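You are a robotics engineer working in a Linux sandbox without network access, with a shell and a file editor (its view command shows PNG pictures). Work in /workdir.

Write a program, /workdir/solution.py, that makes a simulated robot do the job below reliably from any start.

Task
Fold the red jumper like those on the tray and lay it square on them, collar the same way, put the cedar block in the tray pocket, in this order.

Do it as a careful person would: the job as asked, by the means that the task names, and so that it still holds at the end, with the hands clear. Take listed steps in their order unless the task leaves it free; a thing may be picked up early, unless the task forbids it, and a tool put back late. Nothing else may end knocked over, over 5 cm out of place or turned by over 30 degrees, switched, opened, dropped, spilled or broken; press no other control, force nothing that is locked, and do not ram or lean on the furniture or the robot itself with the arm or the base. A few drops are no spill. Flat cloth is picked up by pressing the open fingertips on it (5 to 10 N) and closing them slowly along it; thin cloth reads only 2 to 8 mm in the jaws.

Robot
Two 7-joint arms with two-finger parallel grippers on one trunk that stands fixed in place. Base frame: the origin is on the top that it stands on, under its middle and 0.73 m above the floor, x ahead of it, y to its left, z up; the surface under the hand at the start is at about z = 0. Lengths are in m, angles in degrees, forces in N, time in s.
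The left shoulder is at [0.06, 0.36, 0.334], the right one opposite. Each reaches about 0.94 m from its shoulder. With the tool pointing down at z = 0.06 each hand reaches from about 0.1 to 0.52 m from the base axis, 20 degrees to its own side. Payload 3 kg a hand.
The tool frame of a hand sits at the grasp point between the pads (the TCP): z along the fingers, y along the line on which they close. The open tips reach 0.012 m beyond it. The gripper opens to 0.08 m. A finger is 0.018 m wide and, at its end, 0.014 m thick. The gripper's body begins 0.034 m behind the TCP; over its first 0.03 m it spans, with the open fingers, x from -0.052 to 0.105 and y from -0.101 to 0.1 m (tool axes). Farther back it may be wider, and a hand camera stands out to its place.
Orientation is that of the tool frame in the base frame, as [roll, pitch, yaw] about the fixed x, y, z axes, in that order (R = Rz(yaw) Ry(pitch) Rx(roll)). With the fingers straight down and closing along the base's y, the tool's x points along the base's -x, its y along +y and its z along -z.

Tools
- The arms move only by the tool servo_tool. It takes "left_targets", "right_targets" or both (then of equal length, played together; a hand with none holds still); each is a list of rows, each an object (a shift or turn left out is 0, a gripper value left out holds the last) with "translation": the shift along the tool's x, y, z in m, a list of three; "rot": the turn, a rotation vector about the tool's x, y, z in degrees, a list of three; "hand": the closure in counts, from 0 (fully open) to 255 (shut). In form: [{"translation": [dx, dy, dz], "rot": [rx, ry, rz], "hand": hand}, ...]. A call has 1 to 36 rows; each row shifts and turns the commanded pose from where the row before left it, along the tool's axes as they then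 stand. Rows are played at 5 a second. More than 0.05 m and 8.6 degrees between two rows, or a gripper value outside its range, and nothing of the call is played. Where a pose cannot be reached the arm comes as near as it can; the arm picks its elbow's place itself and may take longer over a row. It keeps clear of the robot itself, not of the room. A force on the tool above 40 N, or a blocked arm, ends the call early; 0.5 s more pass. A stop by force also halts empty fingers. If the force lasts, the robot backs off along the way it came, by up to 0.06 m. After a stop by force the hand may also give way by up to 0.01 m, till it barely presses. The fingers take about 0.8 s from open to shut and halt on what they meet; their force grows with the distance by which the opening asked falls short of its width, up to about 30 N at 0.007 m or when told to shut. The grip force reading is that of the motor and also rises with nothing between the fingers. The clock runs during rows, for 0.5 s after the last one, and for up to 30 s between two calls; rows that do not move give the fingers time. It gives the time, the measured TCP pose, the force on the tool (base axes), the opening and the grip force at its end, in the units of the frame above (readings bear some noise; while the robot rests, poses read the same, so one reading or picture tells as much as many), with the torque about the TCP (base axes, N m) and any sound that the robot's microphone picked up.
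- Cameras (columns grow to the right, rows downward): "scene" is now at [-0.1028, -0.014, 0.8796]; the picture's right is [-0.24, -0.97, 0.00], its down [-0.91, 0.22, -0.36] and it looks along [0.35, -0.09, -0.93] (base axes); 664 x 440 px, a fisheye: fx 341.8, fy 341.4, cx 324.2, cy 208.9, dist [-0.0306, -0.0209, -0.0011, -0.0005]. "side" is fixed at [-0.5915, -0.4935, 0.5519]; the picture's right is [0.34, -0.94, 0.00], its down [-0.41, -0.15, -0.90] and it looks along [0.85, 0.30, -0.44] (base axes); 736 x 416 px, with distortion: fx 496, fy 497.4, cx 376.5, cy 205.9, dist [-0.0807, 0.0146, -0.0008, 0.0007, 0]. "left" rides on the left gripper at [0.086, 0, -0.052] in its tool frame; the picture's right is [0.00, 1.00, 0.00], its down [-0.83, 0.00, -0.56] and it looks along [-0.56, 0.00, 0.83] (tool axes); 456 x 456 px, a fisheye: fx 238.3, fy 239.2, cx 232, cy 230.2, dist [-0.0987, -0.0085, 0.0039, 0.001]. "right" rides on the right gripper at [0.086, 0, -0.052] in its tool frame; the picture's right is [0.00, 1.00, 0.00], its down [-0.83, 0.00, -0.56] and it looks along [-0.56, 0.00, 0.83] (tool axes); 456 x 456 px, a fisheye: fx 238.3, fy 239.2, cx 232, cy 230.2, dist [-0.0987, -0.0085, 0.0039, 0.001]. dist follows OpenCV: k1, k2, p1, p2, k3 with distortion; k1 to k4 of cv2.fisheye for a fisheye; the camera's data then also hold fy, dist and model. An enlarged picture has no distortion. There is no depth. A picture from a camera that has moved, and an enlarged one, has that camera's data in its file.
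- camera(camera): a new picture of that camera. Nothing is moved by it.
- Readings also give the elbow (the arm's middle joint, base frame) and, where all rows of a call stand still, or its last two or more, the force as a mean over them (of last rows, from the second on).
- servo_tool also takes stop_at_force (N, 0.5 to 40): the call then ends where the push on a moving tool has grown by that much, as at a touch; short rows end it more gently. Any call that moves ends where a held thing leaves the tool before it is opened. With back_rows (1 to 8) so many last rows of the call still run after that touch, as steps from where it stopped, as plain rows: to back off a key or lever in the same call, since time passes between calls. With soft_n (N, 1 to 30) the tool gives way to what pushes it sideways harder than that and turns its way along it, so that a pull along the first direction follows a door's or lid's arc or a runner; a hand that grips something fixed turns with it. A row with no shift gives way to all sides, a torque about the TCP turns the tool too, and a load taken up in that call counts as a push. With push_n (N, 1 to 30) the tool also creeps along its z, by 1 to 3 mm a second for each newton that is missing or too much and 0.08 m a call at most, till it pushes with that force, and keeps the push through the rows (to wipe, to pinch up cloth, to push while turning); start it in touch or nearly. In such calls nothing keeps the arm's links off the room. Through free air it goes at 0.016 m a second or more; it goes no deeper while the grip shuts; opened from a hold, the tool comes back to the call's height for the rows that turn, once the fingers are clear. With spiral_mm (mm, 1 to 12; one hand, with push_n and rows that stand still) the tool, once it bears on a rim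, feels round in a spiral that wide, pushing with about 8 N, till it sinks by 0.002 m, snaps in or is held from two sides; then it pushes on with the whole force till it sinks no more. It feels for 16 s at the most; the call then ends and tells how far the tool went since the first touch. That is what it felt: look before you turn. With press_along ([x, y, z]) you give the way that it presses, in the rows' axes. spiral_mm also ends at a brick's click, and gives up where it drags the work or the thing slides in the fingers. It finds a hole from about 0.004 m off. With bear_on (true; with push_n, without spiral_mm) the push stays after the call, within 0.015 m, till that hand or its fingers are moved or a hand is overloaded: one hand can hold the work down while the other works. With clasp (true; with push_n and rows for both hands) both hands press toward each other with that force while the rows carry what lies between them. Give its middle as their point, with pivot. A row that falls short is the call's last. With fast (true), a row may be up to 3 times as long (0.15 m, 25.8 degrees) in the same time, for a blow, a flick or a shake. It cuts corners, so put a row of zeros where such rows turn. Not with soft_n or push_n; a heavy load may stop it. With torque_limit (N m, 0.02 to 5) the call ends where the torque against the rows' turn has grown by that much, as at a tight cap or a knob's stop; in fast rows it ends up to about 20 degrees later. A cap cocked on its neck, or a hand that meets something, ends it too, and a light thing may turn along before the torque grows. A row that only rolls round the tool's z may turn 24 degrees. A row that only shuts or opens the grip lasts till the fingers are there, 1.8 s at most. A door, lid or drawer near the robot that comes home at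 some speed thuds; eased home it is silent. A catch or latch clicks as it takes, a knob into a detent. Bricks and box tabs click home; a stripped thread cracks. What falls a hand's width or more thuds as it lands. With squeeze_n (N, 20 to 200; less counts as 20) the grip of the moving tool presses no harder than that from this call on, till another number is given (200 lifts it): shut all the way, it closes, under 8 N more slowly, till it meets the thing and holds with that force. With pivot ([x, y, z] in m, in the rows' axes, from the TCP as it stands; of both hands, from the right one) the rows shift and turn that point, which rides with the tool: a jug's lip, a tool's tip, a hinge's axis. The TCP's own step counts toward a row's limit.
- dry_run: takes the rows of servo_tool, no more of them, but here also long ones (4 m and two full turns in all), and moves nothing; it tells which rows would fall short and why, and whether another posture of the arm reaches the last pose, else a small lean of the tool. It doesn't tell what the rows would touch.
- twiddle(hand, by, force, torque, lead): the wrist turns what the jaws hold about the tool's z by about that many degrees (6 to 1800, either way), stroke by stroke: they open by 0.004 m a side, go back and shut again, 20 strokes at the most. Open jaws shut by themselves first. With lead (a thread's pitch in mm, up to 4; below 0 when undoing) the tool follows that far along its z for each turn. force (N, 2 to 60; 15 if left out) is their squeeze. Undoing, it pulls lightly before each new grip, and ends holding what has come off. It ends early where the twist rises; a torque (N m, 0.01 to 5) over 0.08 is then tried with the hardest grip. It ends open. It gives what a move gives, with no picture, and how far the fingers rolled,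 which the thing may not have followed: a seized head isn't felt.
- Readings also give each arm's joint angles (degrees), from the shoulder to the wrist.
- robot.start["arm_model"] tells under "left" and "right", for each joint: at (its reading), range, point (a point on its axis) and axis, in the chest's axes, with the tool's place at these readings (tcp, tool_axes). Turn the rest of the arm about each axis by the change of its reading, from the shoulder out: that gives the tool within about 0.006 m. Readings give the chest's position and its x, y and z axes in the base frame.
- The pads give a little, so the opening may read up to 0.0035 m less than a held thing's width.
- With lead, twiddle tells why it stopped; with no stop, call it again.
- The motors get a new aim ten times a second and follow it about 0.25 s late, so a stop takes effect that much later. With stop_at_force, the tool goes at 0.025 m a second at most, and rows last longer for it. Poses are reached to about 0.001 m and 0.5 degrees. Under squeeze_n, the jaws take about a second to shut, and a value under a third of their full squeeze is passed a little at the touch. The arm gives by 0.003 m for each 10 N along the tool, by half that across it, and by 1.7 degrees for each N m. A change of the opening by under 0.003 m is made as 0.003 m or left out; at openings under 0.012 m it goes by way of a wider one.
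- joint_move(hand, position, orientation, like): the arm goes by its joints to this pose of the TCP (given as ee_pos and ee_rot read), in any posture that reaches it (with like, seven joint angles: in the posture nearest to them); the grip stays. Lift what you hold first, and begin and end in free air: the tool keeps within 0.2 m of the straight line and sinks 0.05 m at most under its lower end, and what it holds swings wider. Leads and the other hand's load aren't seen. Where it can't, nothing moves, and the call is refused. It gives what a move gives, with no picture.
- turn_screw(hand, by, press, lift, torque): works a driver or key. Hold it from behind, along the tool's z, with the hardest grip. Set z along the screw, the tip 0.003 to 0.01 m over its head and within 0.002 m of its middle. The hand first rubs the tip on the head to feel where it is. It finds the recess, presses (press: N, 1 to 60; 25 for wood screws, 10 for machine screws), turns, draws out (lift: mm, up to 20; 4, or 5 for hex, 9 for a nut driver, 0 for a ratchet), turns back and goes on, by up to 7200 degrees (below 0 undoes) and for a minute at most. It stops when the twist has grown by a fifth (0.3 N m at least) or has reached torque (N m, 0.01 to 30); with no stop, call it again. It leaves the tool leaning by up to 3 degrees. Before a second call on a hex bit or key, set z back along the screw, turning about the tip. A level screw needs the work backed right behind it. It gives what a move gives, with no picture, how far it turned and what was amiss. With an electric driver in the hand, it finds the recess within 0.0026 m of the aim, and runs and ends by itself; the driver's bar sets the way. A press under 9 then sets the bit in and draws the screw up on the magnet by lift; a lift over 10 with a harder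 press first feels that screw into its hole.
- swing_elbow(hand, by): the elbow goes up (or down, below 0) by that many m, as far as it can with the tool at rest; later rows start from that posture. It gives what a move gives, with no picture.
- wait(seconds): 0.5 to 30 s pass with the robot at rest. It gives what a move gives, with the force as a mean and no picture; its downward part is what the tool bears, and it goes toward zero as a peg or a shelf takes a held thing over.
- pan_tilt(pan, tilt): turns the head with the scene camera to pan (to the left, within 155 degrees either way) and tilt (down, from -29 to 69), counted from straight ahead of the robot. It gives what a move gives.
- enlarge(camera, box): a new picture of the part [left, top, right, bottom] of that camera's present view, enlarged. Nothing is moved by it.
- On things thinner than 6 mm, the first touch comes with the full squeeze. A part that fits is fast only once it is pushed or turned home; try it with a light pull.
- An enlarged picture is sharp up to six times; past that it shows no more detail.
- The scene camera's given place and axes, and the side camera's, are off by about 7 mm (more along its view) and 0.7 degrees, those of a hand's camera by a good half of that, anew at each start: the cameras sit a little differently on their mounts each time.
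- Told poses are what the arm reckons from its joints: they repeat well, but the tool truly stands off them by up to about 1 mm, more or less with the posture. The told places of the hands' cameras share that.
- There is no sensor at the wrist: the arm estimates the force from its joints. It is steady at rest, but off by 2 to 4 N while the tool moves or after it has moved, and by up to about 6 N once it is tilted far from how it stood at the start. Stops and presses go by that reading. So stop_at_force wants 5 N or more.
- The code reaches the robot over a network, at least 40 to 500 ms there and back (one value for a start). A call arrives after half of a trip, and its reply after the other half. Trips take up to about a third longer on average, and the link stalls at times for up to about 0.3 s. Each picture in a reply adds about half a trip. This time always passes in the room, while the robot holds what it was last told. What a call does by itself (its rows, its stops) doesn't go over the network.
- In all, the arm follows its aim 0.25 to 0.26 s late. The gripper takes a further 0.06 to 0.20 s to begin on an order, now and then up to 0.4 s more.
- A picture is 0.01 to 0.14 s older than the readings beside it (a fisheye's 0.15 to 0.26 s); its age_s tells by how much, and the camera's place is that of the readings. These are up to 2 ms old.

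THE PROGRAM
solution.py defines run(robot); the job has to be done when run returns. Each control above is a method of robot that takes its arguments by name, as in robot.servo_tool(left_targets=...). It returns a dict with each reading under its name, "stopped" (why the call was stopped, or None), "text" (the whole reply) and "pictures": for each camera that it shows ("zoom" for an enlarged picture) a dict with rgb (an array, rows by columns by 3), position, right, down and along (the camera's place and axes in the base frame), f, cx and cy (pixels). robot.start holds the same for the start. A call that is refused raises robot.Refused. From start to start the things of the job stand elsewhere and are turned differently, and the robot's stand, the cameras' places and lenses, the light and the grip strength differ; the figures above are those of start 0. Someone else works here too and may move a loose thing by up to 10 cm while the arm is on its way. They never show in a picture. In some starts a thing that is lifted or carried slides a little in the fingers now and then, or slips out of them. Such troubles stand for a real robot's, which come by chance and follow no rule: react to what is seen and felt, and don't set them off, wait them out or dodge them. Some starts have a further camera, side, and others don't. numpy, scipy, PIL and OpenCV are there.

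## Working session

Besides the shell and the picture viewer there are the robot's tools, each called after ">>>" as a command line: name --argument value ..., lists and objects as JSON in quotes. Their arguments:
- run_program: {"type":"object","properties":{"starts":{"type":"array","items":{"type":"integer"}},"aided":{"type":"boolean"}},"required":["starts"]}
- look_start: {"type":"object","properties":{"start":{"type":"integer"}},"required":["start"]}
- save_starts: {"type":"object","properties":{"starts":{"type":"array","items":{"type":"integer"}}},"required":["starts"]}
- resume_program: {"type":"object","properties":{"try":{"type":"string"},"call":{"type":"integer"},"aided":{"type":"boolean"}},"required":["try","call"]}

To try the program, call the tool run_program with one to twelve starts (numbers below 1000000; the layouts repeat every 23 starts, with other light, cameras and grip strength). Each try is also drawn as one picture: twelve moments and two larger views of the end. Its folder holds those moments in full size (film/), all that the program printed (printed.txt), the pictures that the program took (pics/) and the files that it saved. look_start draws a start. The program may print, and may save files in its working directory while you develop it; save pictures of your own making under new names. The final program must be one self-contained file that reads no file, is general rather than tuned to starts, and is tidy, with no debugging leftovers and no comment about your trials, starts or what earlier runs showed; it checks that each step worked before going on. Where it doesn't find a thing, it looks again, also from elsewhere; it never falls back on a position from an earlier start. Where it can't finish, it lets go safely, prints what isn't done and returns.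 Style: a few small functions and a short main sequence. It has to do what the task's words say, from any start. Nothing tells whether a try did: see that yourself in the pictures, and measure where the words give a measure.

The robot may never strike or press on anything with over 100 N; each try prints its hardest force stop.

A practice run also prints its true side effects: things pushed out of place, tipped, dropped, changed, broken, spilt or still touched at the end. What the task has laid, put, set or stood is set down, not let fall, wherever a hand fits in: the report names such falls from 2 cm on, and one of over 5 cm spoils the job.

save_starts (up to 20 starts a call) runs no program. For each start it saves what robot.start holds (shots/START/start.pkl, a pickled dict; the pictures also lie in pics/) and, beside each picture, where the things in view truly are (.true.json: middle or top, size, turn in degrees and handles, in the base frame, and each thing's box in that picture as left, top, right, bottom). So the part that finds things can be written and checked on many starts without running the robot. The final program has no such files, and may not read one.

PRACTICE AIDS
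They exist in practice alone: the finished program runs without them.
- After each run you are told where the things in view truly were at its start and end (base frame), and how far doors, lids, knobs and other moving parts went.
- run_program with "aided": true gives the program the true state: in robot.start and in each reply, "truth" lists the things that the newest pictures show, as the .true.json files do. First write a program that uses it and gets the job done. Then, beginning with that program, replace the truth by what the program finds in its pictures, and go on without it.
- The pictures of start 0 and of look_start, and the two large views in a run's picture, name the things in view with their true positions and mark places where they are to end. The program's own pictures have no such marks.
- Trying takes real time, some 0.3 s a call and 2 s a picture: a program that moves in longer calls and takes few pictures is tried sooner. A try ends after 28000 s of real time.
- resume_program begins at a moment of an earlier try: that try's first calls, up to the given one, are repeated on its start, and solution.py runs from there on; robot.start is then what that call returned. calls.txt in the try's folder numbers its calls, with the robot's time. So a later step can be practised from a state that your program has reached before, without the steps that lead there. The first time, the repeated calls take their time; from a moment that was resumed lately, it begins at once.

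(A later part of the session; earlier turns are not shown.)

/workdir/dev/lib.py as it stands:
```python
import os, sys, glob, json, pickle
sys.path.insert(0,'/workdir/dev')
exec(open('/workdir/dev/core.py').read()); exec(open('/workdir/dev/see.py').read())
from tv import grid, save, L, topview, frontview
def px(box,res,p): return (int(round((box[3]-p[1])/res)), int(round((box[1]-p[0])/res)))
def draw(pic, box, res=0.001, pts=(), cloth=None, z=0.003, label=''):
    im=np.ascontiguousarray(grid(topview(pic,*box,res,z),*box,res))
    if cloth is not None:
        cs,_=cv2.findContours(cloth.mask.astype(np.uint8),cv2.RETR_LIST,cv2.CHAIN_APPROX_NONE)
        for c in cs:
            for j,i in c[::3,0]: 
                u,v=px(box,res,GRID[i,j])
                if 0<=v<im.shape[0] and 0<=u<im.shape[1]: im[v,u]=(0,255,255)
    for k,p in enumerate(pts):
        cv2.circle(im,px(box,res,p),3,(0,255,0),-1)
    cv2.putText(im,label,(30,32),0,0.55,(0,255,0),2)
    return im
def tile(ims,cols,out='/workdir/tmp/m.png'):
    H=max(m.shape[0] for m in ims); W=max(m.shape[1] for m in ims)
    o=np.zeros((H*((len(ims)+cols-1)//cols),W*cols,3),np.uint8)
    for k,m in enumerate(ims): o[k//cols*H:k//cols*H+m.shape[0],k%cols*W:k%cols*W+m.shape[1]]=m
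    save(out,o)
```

```bash
cd /workdir; cat fin/c_job.py
```

```text
def pinch(b, spots, width, floor=0.0, rows=6):
    """Press the open fingertips on the cloth and close them along it."""
    for hand, p in spots.items():
        b.go(hand, p + 0.09 * UP)
    if DRY:  #dbg
        b.move({h: [p + UP * (0.07 if p[1] > 0.45 and p[0] < 0.42 else 0.01)] for h, p in spots.items()}, opening=width)  #dbg
        return b.fingers(list(spots), 0)  #dbg
    for again in (0, 1):
        b.move({h: [p] for h, p in spots.items()}, opening=width)
        b.play({h: [{"translation": [0, 0, 0]}] * (rows + 3 * again) for h in spots}, push_n=7)
        bare = {h: b.at(h)[2] < floor + 0.0138 - 0.0008 * again for h in spots}
        closing = [{"hand": counts(width * part)} for part in (0.6, 0.3, 0)]
        if not b.play({h: [{"translation": [0, 0, -0.003 * bare[h]]}] + closing for h in spots}):
            b.fingers(list(spots), 0)
        spots = {h: p for h, p in spots.items() if not b.has_cloth(h)}
        if not spots:
            return
        log('MISSED', list(spots))  #dbg
        b.move({h: [p + 0.03 * UP] for h, p in spots.items()}, opening=width)
    raise Trouble("the fingers didn't catch the cloth")


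def pair(b, middle, z, half, side, liked=(0, 0), yaws=None):
    """Poses of both hands at either side of a place, with one lean that is in reach of both."""
    leans = np.mgrid[-55:56:2.5, -40:41:2.5].reshape(2, -1).T
    if DRY: z = max(z, 0.09)  #dbg
    yaws = yaws or {h: heading(side) - 180 * (h == NEAR) for h in HANDS}
    poses = {h: pose(middle + SIDE[h] * half * side, z, yaws[h], -10 * SIDE[h] * side) for h in HANDS}
    cost = np.linalg.norm(leans - liked, axis=1) + 1e4 * sum(b.strain(h, p, leans + p[4:]) for h, p in poses.items())
    return {h: p + np.r_[0, 0, 0, 0, leans[np.argmin(cost)]] for h, p in poses.items()}


def hanging_place(table):
    return np.array([min(0.44, table.edge - 0.06), np.clip(table.rim + 0.18, 0.2, 0.33)])


def take_end(b, near, way=None):
    """Pinch an end of the jumper with the near hand, and tell by how much the hand is turned from the sleeve's way."""
    def find(pic):
        cloth = Cloth(pic, 0.005)
        return cloth.cuff(way or (0, 1)) if way or np.ptp(cloth.points[:, 1]) > 0.45 else cloth.tip()
    b.tag = 'heap'  #dbg
    (first, _), (xy, inward) = [search(b, NEAR, near, find, 0.45, yaw) for yaw in (-90, 90)]
    log('end', first, xy, inward, b.truth()['own_corners'][:2, :2].ravel() if b.truth() else '')  #dbg
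    if np.linalg.norm(first - xy) < 0.03:
        xy = (first + xy) / 2
    floor = PILE_TOP * (b.ground(xy) == PILE_TOP)
    pinch(b, {NEAR: b.stance(NEAR, xy, floor + 0.019, inward)}, 0.045, floor)
    return b.aim[NEAR][3] - inward


def trail(b, table, yaw):
    """Hang the jumper up and lower it sideways, so that its lowest end trails on the table; tells where that end is."""
    (x, y), here = hanging_place(table), b.aim[NEAR]
    first = np.clip(here[3], -130, 140)
    b.go(FAR, HOME[FAR])
    b.move({NEAR: [pose(0.8 * here[:2] + 0.2 * np.array([x, 0.52]), max(here[2], 0.25), first),
                   pose((x + 0.04, 0.52), 0.62, (yaw + first) / 2), pose((x, y - 0.02), HANG_HEIGHT, yaw)]}, rest=3)
    b.shot('hangscene', [x, y, 0.35], 0.3)  #dbg
    if b.truth(): log('hang yaw', yaw, 'neck off', wrap(heading(b.truth()['neck'][:2] - b.at(NEAR)[:2]) - (-10 if table.ahead > 0 else 190)), 'length', HANG_HEIGHT - b.truth()['own_corners'][:2, 2].min(), 'held', b.truth()['own_corners'][:2, 2].argmax())  #dbg
    b.move({NEAR: [pose((x + 0.02, y + 0.41), 0.42, yaw)]}, speed=0.2)
    b.go(FAR, view((x - 0.02, y - 0.08), 0.3, 90, 5))
    b.tag = 'trail'  #dbg
    if DRY: return np.array([x, y - 0.03]), 90  #dbg
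    expect(b.has_cloth(NEAR), "the jumper slipped out")
    return Cloth(b.snap(FAR), 0.008).cuff((0, -1))


def take_both_cuffs(b, table, yaw):
    """If the jumper hangs short, the near hand takes its lowest end instead; twice, so that its front stays outward."""
    x, y = hanging_place(table)
    for swaps in range(5):
        xy, inward = trail(b, table, yaw)
        log('cuff', xy, 'beyond', xy[1] - y, inward)  #dbg
        if xy[1] < y + 0.1 and swaps % 2 == 0:
            return pinch(b, {FAR: b.stance(FAR, xy, 0.019, inward, [0])}, 0.05)
        b.move({NEAR: [pose((x - 0.15, y + 0.42), 0.06, yaw)]})
        b.let_go([NEAR])
        take_end(b, xy, (0, -1))
    raise Trouble("no cuff was found")


def spread(b, table):
    """Stretch the jumper between its cuffs and lay it down doubled; the near hand keeps its hold."""
    (x, y), yaw = hanging_place(table), b.aim[NEAR][3]
    middle = max(table.rim + 0.2, 0.38 if table.ahead > 0 else 0.2)
    first, last = (0.24, table.edge - 0.08) if table.ahead > 0 else (table.edge + 0.08, table.edge - 0.24)

    def both(part, z, half, lean=0):
        xy = {h: np.array([first + part * (last - first), middle + SIDE[h] * half]) for h in HANDS}
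        if DRY: z = max(z, 0.09)  #dbg
        return {h: pose(xy[h], max(z, table.ground(xy[h]) + 0.04), yaw if h == NEAR else 90, (lean, 10 * (h == FAR))) for h in HANDS}
    b.move({NEAR: [pose((x, y + 0.41), 0.42, yaw), pose((x - 0.02, middle + 0.31), 0.4, yaw)],
            FAR: [pose((x, y - 0.1), 0.25, 90, (0, 15)), pose((x - 0.02, middle - 0.31), 0.4, 90, (0, 20))]})
    b.together(both(0, 0.34, 0.315))
    b.tr()  #dbg
    b.feel(both(0, 0.34, 0.385), 0.015)
    half = (b.at(NEAR)[1] - b.at(FAR)[1]) / 2 - 0.006
    log('taut', half); b.tr(); b.shot('T', [first, middle, 0.22])  #dbg
    if DRY: half = 0.35  #dbg
    else:  #dbg
      \expect(all(map(b.has_cloth, HANDS)), "a cuff slipped out")
    lean = 30 * (table.ahead > 0)
    b.together(both(0.07, 0.25, half), both(0.7, 0.105, half, 0.6 * lean), both(1, 0.045, half, lean), speed=0.15)
    b.tr()  #dbg
    down, pile = both(0.87, 0.025, half - 0.008), table.pile()
    if table.on_pile(down[FAR][:2], 0.05):
        down[FAR][:3] = (*pile.at(*np.clip(pile.of(down[FAR][:2]), -0.045, 0.045)), PILE_TOP + 0.04)
    b.together({h: p - 0.015 * UP for h, p in down.items()}, speed=0.12)
    b.let_go([FAR], 0.035)
    return Frame((last - 0.04 * table.ahead, middle), (-table.ahead, 0))


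def lay_out(b, table):
    """Get the jumper to lie flat and doubled, sleeves out, with its lower half on top."""
    yaw = (95 if table.ahead > 0 else -103) + take_end(b, (0.25, 0.6))
    if WRONG: yaw += 180  #dbg
    for turn in (0, 180, 40, 220, -40, 140):
        try:
            take_both_cuffs(b, table, np.clip(wrap(yaw + turn + 19) - 19, -130, 92))
            f = spread(b, table)
            b.go(FAR, view(f.at(-0.16, 0.09), 0.34, 90, -10))
            b.tag = 'Tlay'  #dbg
            if DRY: b.let_go([NEAR], 0.035); return f, 0.2, 0.25  #dbg
            cloth = Cloth(b.snap(FAR))
            f, lengths, hem = cloth.body(f)
            creases = cloth.creases(f, 0.1, lengths.min() - 0.04)
            log('Tlay', f.origin, 'turn', f.turn, 'lengths', lengths, 'hem', hem, 'creases', float(creases), 'neck', f.of(b.truth()['neck'][:2]) if b.truth() else ''); b.shot('Tzoom', [*f.at(0, 0.1), 0], 0.17, FAR)  #dbg
            expect(lengths.min() > 0.175 and np.ptp(lengths) < 0.012 and 0.235 < hem < 0.285, "the jumper didn't lie flat")
            if b.truth(): expect(b.truth()['neck'][2] < 0.0028, 'neck on top (truth)')  #dbg
            b.let_go([NEAR], 0.035)
            return f, lengths.mean(), hem
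        except Trouble as trouble:
            log('TROUBLE', traceback.format_exc()[-300:])  #dbg
            if not b.has_cloth(NEAR):
                raise
            print(f"Hanging the jumper up again: {trouble}")
            if b.width(FAR) < 0.02:
                b.let_go([FAR])
    raise Trouble("the jumper wouldn't lie flat")


def level_hem(b, f, length, hem):
    """Lift the hem and lay it just short of the collar, so that the body is folded in half."""
    half = hem / 2 - 0.017
    spots = {NEAR: b.stance(NEAR, f.at(half, length - 0.012), 0.019, f.turn - 90, (0, 180)),
             FAR: b.stance(FAR, f.at(-half, length - 0.012), 0.019, f.turn + 90, [0])}
    spots[FAR][4:] = 12 * toward(spots[FAR][3])
    b.go(FAR, spots[FAR] + 0.09 * UP)
    pinch(b, spots, 0.044)

    def both(v, z):
        return pair(b, b.inside(f.at(0, v)), z, half + 0.002, f.side, yaws={h: spots[h][3] for h in HANDS})
    b.together(both(0.11, 0.14), both(0.03, 0.19), both(-0.02, 0.205), both(-0.06, 0.145), speed=0.13)
    b.tr(); b.shot('open', [*f.at(0, 0.07), 0], 0.22)  #dbg
    b.together(both(0.025, 0.125), both(0.085, 0.07), both(0.108, 0.026), speed=0.13)
    b.let_go(HANDS)
    b.tag = 'hem'  #dbg
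    if DRY: search(b, NEAR, f.at(0, 0.06), Cloth); return Frame(f.at(0, -0.03), f.along), 0.17, None  #dbg
    cloth = search(b, NEAR, f.at(0, 0.06), Cloth)
    f, lengths, hem = cloth.body(f)
    log('hem', f.origin, 'turn', f.turn, 'lengths', lengths, 'hem', hem, 'creases', float(cloth.creases(f, 0.09, 0.12)), 'neck', f.of(b.truth()['neck'][:2]) if b.truth() else '', 'caps', f.of(b.truth()['own_corners'][2:, :2]).ravel() if b.truth() else '')  #dbg
    expect(0.14 < lengths.mean() < 0.195 and np.ptp(lengths) < 0.02, "the body isn't folded in half")
    return f, lengths.mean(), cloth


def fold_sleeve(b, table, f, cloth, s):
    """Draw a sleeve across the body, which turns that side in with it, and leave its cuff beside the collar."""
    if DRY: xy, inward, floor = (table.pile().at(0.03, 0.04), 90, PILE_TOP) if s < 0 and table.ahead < 0 else (f.at(s * 0.33, 0.03), -90 * s, 0)  #dbg
    else:  #dbg
      \(xy, inward), floor = Cloth(cloth.pic, PILE_TOP + 0.008).cuff(s * f.side), PILE_TOP
      \if not table.on_pile(xy, 0.015):
      \    (xy, inward), floor = Cloth(cloth.pic, 0.008).cuff(s * f.side), 0.0
    hand = FAR if s < 0 and table.ahead < 0 else NEAR
    log('cuff', hand, xy, f.of(xy), inward, floor)  #dbg
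    b.go(other(hand), HOME[other(hand)])
    liked = inward + wrap((90 if s < 0 else -90 * table.ahead) - inward + 90) // 180 * 180
    pinch(b, {hand: b.stance(hand, xy, floor + 0.019, wrap(liked), [0])}, 0.05, floor)
    if b.truth(): b.tr()  #dbg
    yaw = b.aim[hand][3]
    turn = np.clip(yaw + 120 * s * table.ahead, *((-180, 85) if hand == NEAR else (-40, 250))) - yaw

    def at(u, v, z, part):
        xy = b.inside(f.at(s * u, v))
        cramped = (xy[1] > 0.1 and xy[0] < 0.3) * min(1, z / 0.15 + 0.7 * (v < 0))
        if DRY: z = max(z, 0.09)  #dbg
        p = b.eased(hand, pose(xy, z, yaw + part * turn, (cramped * (-35 if hand == FAR else -50), 0)))
        p[:3] -= 0.012 * rotation(p)[:, 2]
        return p
    b.move({hand: [at(0.26, -0.015, 0.13, 0.25), at(0.1, -0.025, 0.205, 0.55), at(-0.065, -0.03, 0.18, 0.7)]}, speed=0.15)
    b.tr(); b.shot('peel', [*f.at(0, 0.07), 0], 0.22)  #dbg
    b.move({hand: [at(-0.095, 0.03, 0.11, 0.8), at(-0.08, 0.1, 0.06, 1), at(-0.06, 0.135, 0.022, 1)]}, speed=0.12)
    b.tr()  #dbg
    if not DRY:  #dbg
      \expect(b.has_cloth(hand), "a cuff slipped out")
    b.let_go([hand])


def lay_on_pile(b, table, f, length):
    """Take the bundle by its collar end with both hands and turn it over onto the pile."""
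    b.tag = 'two'  #dbg
    cloth = search(b, NEAR, f.at(0, 0.09), lambda pic: Cloth(pic, 0.012))
    if DRY: sides, top = np.array([-0.09, 0.09]), 0.175  #dbg
    else:  #dbg
      \u, v = f.of(cloth.points).T
      \sides = span(u[(v > 0.07) & (v < 0.12)])
      \top = min(np.mean([span(v[np.abs(u - at) < 0.015])[1] for at in (-0.06, 0.06)]), length + 0.008)
      \log('package', top, sides, np.ptp(sides), 'ends', span(u[v < 0.04]), span(u[v > 0.12]), 'v', span(v))  #dbg
    half, bite = 0.07, 0.07
    bite = (0.07, 0.055)[K % 2]  #dbg
    free = top + 0.003 - bite
    spots = {h: b.stance(h, f.at(sides.mean() + SIDE[h] * half, free + bite / 2), 0.028, f.turn - 90 * SIDE[h], [0]) for h in HANDS}
    for h in HANDS:
        spots[h][4:] += (11 * (table.ahead > 0) - 9 * SIDE[h]) * f.side - 8 * f.along
    pinch(b, spots, bite, rows=10)
    b.together(*[pair(b, f.at(sides.mean(), free + v), z, half, f.side, (-12, 5)) for v, z in ((0.005, 0.1), (-0.035, 0.2), (-0.015, 0.27))], speed=0.13)
    b.tr(); b.shot('carry', camera='side')  #dbg
    pile = table.pile()

    def at(v, z, lean):
        xy = pile.at(0, v)
        return pair(b, xy, PILE_TOP + z, half, pile.side, -pile.along * max(lean, min((0.22 - xy[0]) * 400, 45)) * (table.ahead > 0))
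    end = free - top / 2 + 0.003
    b.together(at(0.04 * table.ahead - 0.04, 0.21, 15), at(-0.095, free + 0.04, 25), speed=0.15, rest=2)
    b.tr(); b.shot('over', camera='side'); b.shot('overscene', [*pile.origin, 0.1], 0.17)  #dbg
    b.together(at(-0.095, free + 0.008, 25), at(-0.06, free, 25), at(end - 0.025, 0.072, 25), at(end, 0.043, 25), speed=0.1)
    b.tr(); b.shot('down', camera='side')  #dbg
    b.fingers(HANDS, 0.035)
    b.shot('opened', camera='side')  #dbg
    b.together(at(end + 0.01, 0.052, 20), at(end + 0.07, 0.05, 10), at(end + 0.08, 0.14, 10), speed=0.1)
    b.move({h: [pose((0.36, pile.origin[1] + 0.2 * SIDE[h]), 0.26, -70 * SIDE[h])] for h in HANDS})


def check_pile(b, table):
    """See that the jumper has the pile's size and lies square on it."""
    b.tag = 'final'  #dbg
    table.tray, cloth = search(b, FAR, (max(table.pile().origin[0], 0.25), table.pile().origin[1]), lambda pic: (find_tray(pic), Cloth(pic, PILE_TOP + 0.012)))
    edges = np.array([span(c) for c in table.pile().of(cloth.points).T])
    off = edges - np.outer(table.size / 2, (-1, 1))
    fill = len(cloth.points) * CELL ** 2 / np.ptp(edges, axis=1).prod()
    log('FINAL size', np.ptp(edges, axis=1), 'pile', table.size, 'off', off.ravel(), 'fill', fill, 'truth', table.pile().of(b.truth()['corners'][:, :2]).ravel() if b.truth() else ''); b.shot('finalzoom', [*table.pile().origin, 0.07], 0.14, FAR); b.shot('end', camera='side')  #dbg


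def put_jumper(b, table):
    f, length, hem = lay_out(b, table)
    f, length, cloth = level_hem(b, f, length, hem)
    for s in (-1, 1):
        fold_sleeve(b, table, f, cloth, s)
    lay_on_pile(b, table, f, length)
    check_pile(b, table)


def first_in_reach(b, hand, poses, above):
    """The first of the poses that the hand can come down to from this far above, and leave again."""
    for p in poses:
        if b.clear(hand, p, p[None, 4:], -0.008)[0] and b.reaches(hand, [p + above * UP, p, p + above * UP, b.aim[hand]]):
            log('chosen', hand, p)  #dbg
            return p
    raise Trouble(f"the {b.name[hand]} hand can't get there with the block")


def look_for_block(b, table, near):
    b.tag = 'blockview'  #dbg
    return search(b, FAR, near, lambda pic: find_block(pic, table))


def take_block(b, table, hand, block, skews, leans):
    """Grip the block, by its sides (skew 0) or its ends (90), and lift it; tells how the hand leans to keep it level."""
    b.go(other(hand), AWAY[other(hand)])
    entry = b.eased(hand, pose((max(block[0], 0.27), block[1]), 0.2, heading(b.outward(hand, (0.4, block[1])))))
    b.go(hand, entry)
    grips = [(2 * min(abs(skew), abs(skew - 90) + 12) + lean + 2 * abs(tip) + 0.1 * abs(yaw - entry[3]), yaw, lean, tip)
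             for skew in skews for yaw in block[3] + skew + np.array([-360, -180, 0, 180]) if abs(yaw - entry[3]) < 115
             for lean in leans for tip in (0, 10, -10)[:len(leans)]]
    p = first_in_reach(b, hand, [pose(block, block[2], yaw, tip * toward(yaw + 90) - lean * toward(yaw))
                                 for _, yaw, lean, tip in sorted(grips)], 0.06)
    b.move({hand: [p + 0.06 * UP]}, opening=0.08)
    b.tag = 'block'  #dbg
    with suppress(Trouble):
        block = find_block(b.snap(hand), table)
    if b.truth('cedar block'): log('block true', b.truth('cedar block')['centre'], b.truth('cedar block')['yaw'])  #dbg
    expect(np.linalg.norm(block[:3] - p[:3]) < 0.02, "the block isn't where it was")
    for aside in (0, 0.005, -0.005):
        p[:2] = block[:2] + aside * toward(p[3] + 90)
        b.move({hand: [p + 0.025 * UP]})
        if b.feel({hand: p}) or b.at(hand)[2] < p[2] + 0.004:
            b.fingers([hand], 0)
            expect(b.width(hand) > 0.015, "the fingers missed the block")
            b.move({hand: [p + 0.06 * UP, entry]}, speed=0.18)
            return -p[4:] @ toward(p[3])
        b.move({hand: [b.aim[hand] + 0.015 * UP]})
    raise Trouble("the fingers landed on the block")


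def set_block(b, hand, places):
    """Carry the block to the first of the poses that is in reach, lower it till it stands, and let go."""
    p = first_in_reach(b, hand, places, 0.14)
    b.move({hand: [p + 0.14 * UP, p + 0.035 * UP]}, speed=0.18)
    expect(b.width(hand) > 0.015, "the block slipped out")
    b.feel({hand: p - 0.002 * UP})
    expect(b.at(hand)[2] < p[2] + 0.008, "the block didn't come down all the way")
    b.let_go([hand], min(b.width(hand) + 0.025, 0.08), 0.14)
    b.go(hand, HOME[hand])


def park_block(b, table, block=None):
    """Move the block out of the jumper's way, to where it is easy to take by its ends."""
    block = look_for_block(b, table, (0.27, 0.05)) if block is None else block
    hand = NEAR if block[1] > min(0, 0.15 - 1.3 * block[0]) else FAR
    lean = take_block(b, table, hand, block, (0, 15, -15, 30, -30, 40, -40, 90), range(0, 45, 5))
    yaws = b.aim[hand][3] + np.array([0, 30, -30, 60, -60, 90, -90, 120])
    set_block(b, hand, [pose(table.park, BLOCK_GRIP, yaw, -lean * toward(yaw)) for yaw in yaws])


def pocket_block(b, table):
    """Take the block by its ends, set it down in the tray's pocket and see that it lies there."""
    block = look_for_block(b, table, table.park)
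    if table.in_pocket(block[:2]):
        return
    if np.linalg.norm(block[:2] - table.park) > 0.04:
        park_block(b, table, block)
        block = look_for_block(b, table, table.park)
    hand = FAR if table.ahead > 0 else NEAR
    take_block(b, table, hand, block, [90], [0])
    yaw = wrap(heading(table.tray.along) + 90 * SIDE[hand]) - 90 * SIDE[hand]
    set_block(b, hand, [pose(table.tray.at(u, 0), BLOCK_GRIP + POCKET_FLOOR, yaw + turn) for turn in (0, 12, -12) for u in (0, -0.04, 0.04)])
    expect(table.in_pocket(look_for_block(b, table, b.inside(table.tray.origin))[:2]), "the block isn't in the pocket")


def face_jumper(b):
    """Turn to the side that the jumper lies on; the side that the hands start on is searched first."""
    side = 1 if b.at(NEAR)[1] + b.at(FAR)[1] > 0 else -1
    b.tag = 'side'  #dbg
    try:
        b.face(side)
        search(b, NEAR, (0.3, 0.6), Cloth)
    except Trouble:
        b.face(-side)
        search(b, NEAR, (0.3, 0.6), Cloth)


def attempt(b, times, step, *arguments):
    for left in reversed(range(times)):
        try:
            return step(b, *arguments)
        except Trouble as trouble:
            log('TROUBLE', traceback.format_exc()[-400:])  #dbg
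            b.put_down()
            if not left:
                raise


def run(robot):
    b = Arms(robot)
    try:
        face_jumper(b)
        b.call("pan_tilt", pan=0, tilt=60)
        b.tag = 'tray'  #dbg
        table = search(b, FAR, (0.27, 0), Table)
        log('table', table.edge, 'rim', table.rim, 'pile', table.pile().origin, table.pile().along, table.size)  #dbg
        b.wall, b.ground = table.edge + 0.008 if table.edge > 0.55 else np.inf, table.ground
        b.free = {NEAR: (0.33, table.rim + 0.22), FAR: table.park}
        b.reach = FULL_REACH
        attempt(b, 4, park_block, table)
        b.reach = EASY_REACH
        b.call('pan_tilt', pan=b.mirror[1] * 35, tilt=60); b.shot('scene')  #dbg
        if JUMPER:  #dbg
          \attempt(b, 1, put_jumper, table)
        table.top, b.reach = PILE_TOP + 0.04, FULL_REACH
        if not BLOCKS: return  #dbg
        b.call('pan_tilt', pan=0, tilt=60)  #dbg
        attempt(b, 4, pocket_block, table)
    except Trouble as trouble:
        log('GAVE UP', traceback.format_exc()[-600:]); b.shot('end', camera='side'); b.shot('end')  #dbg
        print(f"Not done: {trouble}")
```

```bash
cd /workdir; cat dev/raw.py; cat dev/lg.py; ls runs/028* | head -30; python3 dev/raw.py 028 two,carry,over,overscene,down,opened,finalzoom 270 7 2,49,84,35,60,0
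```

```text
exec(open('/workdir/dev/lib.py').read())
# raw.py RUN tag size cols [starts]  : raw pictures, cropped round the red cloth, each scaled to size px
run,tags=sys.argv[1],sys.argv[2].split(','); S=int(sys.argv[3]); cols=int(sys.argv[4])
only=[int(v) for v in sys.argv[5].split(',')] if len(sys.argv)>5 else None
ims=[]
def num(d): return int(d.split('start')[-1].split('_')[0])
for d in sorted(sum([glob.glob(f'/workdir/runs/{r}_*') for r in run.split(',')],[]),key=lambda d:(num(d)%23 in (2,3,6,8,12,15,17,19),num(d),d)):
    if only and num(d) not in only: continue
    for f in sorted(glob.glob(f'{d}/*.pkl')):
        if os.path.basename(f)[4:-4] not in tags: continue
        im=L(f)['rgb']
        a,b=chroma(im); m=largest((a>0.7)&(b<0.22)); ys,xs=np.nonzero(m)
        if len(ys) and not os.environ.get('FULL'):
            H=min(int(max(np.ptp(ys),np.ptp(xs),100)*float(os.environ.get('M',0.7))),min(im.shape[:2])//2)
            cy,cx=int(np.clip((ys.min()+ys.max())/2,H,im.shape[0]-H)),int(np.clip((xs.min()+xs.max())/2,H,im.shape[1]-H)); im=im[cy-H:cy+H,cx-H:cx+H]
        sc=S/max(im.shape[:2])
        im=cv2.resize(im,None,fx=sc,fy=sc,interpolation=cv2.INTER_CUBIC if sc>1 else cv2.INTER_AREA)
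        cv2.putText(im,f'{os.path.basename(d)[:3]*("," in run)} {num(d)} {os.path.basename(f)[:-4]}',(5,16),0,0.5,(0,255,0),2); ims.append(im)
tile(ims,cols); print(len(ims))
import sys,re,glob
# lg.py RUN start [from] [to]: compact log
f=glob.glob(f'/workdir/runs/{sys.argv[1]}_start{sys.argv[2]}/log.txt')[0]
lo,hi=(int(v) for v in (sys.argv[3:]+['0','9999'][len(sys.argv[3:]):]))
out=[];n=0;dry=0
for l in open(f):
    l=l.rstrip()
    m=re.match(r'\[(\d+)\] (\w+)',l)
    if m: n=int(m.group(1))
    if not lo<=n<=hi or not l or l.startswith('    T ') or l.strip().startswith(('File','~','^','raise','expect','return','Traceback')): continue
    if m and m.group(2)=='dry_run':
        dry+=1
        if dry<=2 or 'every row' in l: out.append(f'[{n}] dry#{dry} '+re.sub(r'.*would fall short: |.*None  ','',l).replace(' (1 is at the shoulder)','')[:150])
        continue
    if m: dry=0; l=re.sub(r' real \d+ sim',' ',l).replace('servo_tool','').replace(' (1 is at the shoulder)','')[:170]; out.append(l); continue
    if re.match(r'    (near|far)',l): 
        l=re.sub(r' F \[.*?\]| elb .*?\]','',l).replace(', ',' '); l=re.sub(' +',' ',l); out[-1]+=l
    else: out.append(l[:200])
print('\n'.join(out))
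runs/028_start0:
005_side.pkl
009_tray.pkl
011_blockview.pkl
029_block.pkl
042_scene.pkl
045_heap.pkl
047_heap.pkl
053_hangscene.pkl
057_trail.pkl
061_hangscene.pkl
065_trail.pkl
073_T.pkl
080_Tlay.pkl
081_Tzoom.pkl
091_open.pkl
099_hem.pkl
109_peel.pkl
119_peel.pkl
125_two.pkl
134_carry.pkl
136_over.pkl
137_overscene.pkl
139_down.pkl
141_opened.pkl
147_final.pkl
148_finalzoom.pkl
149_end.pkl
152_blockview.pkl
156_block.pkl
42
```

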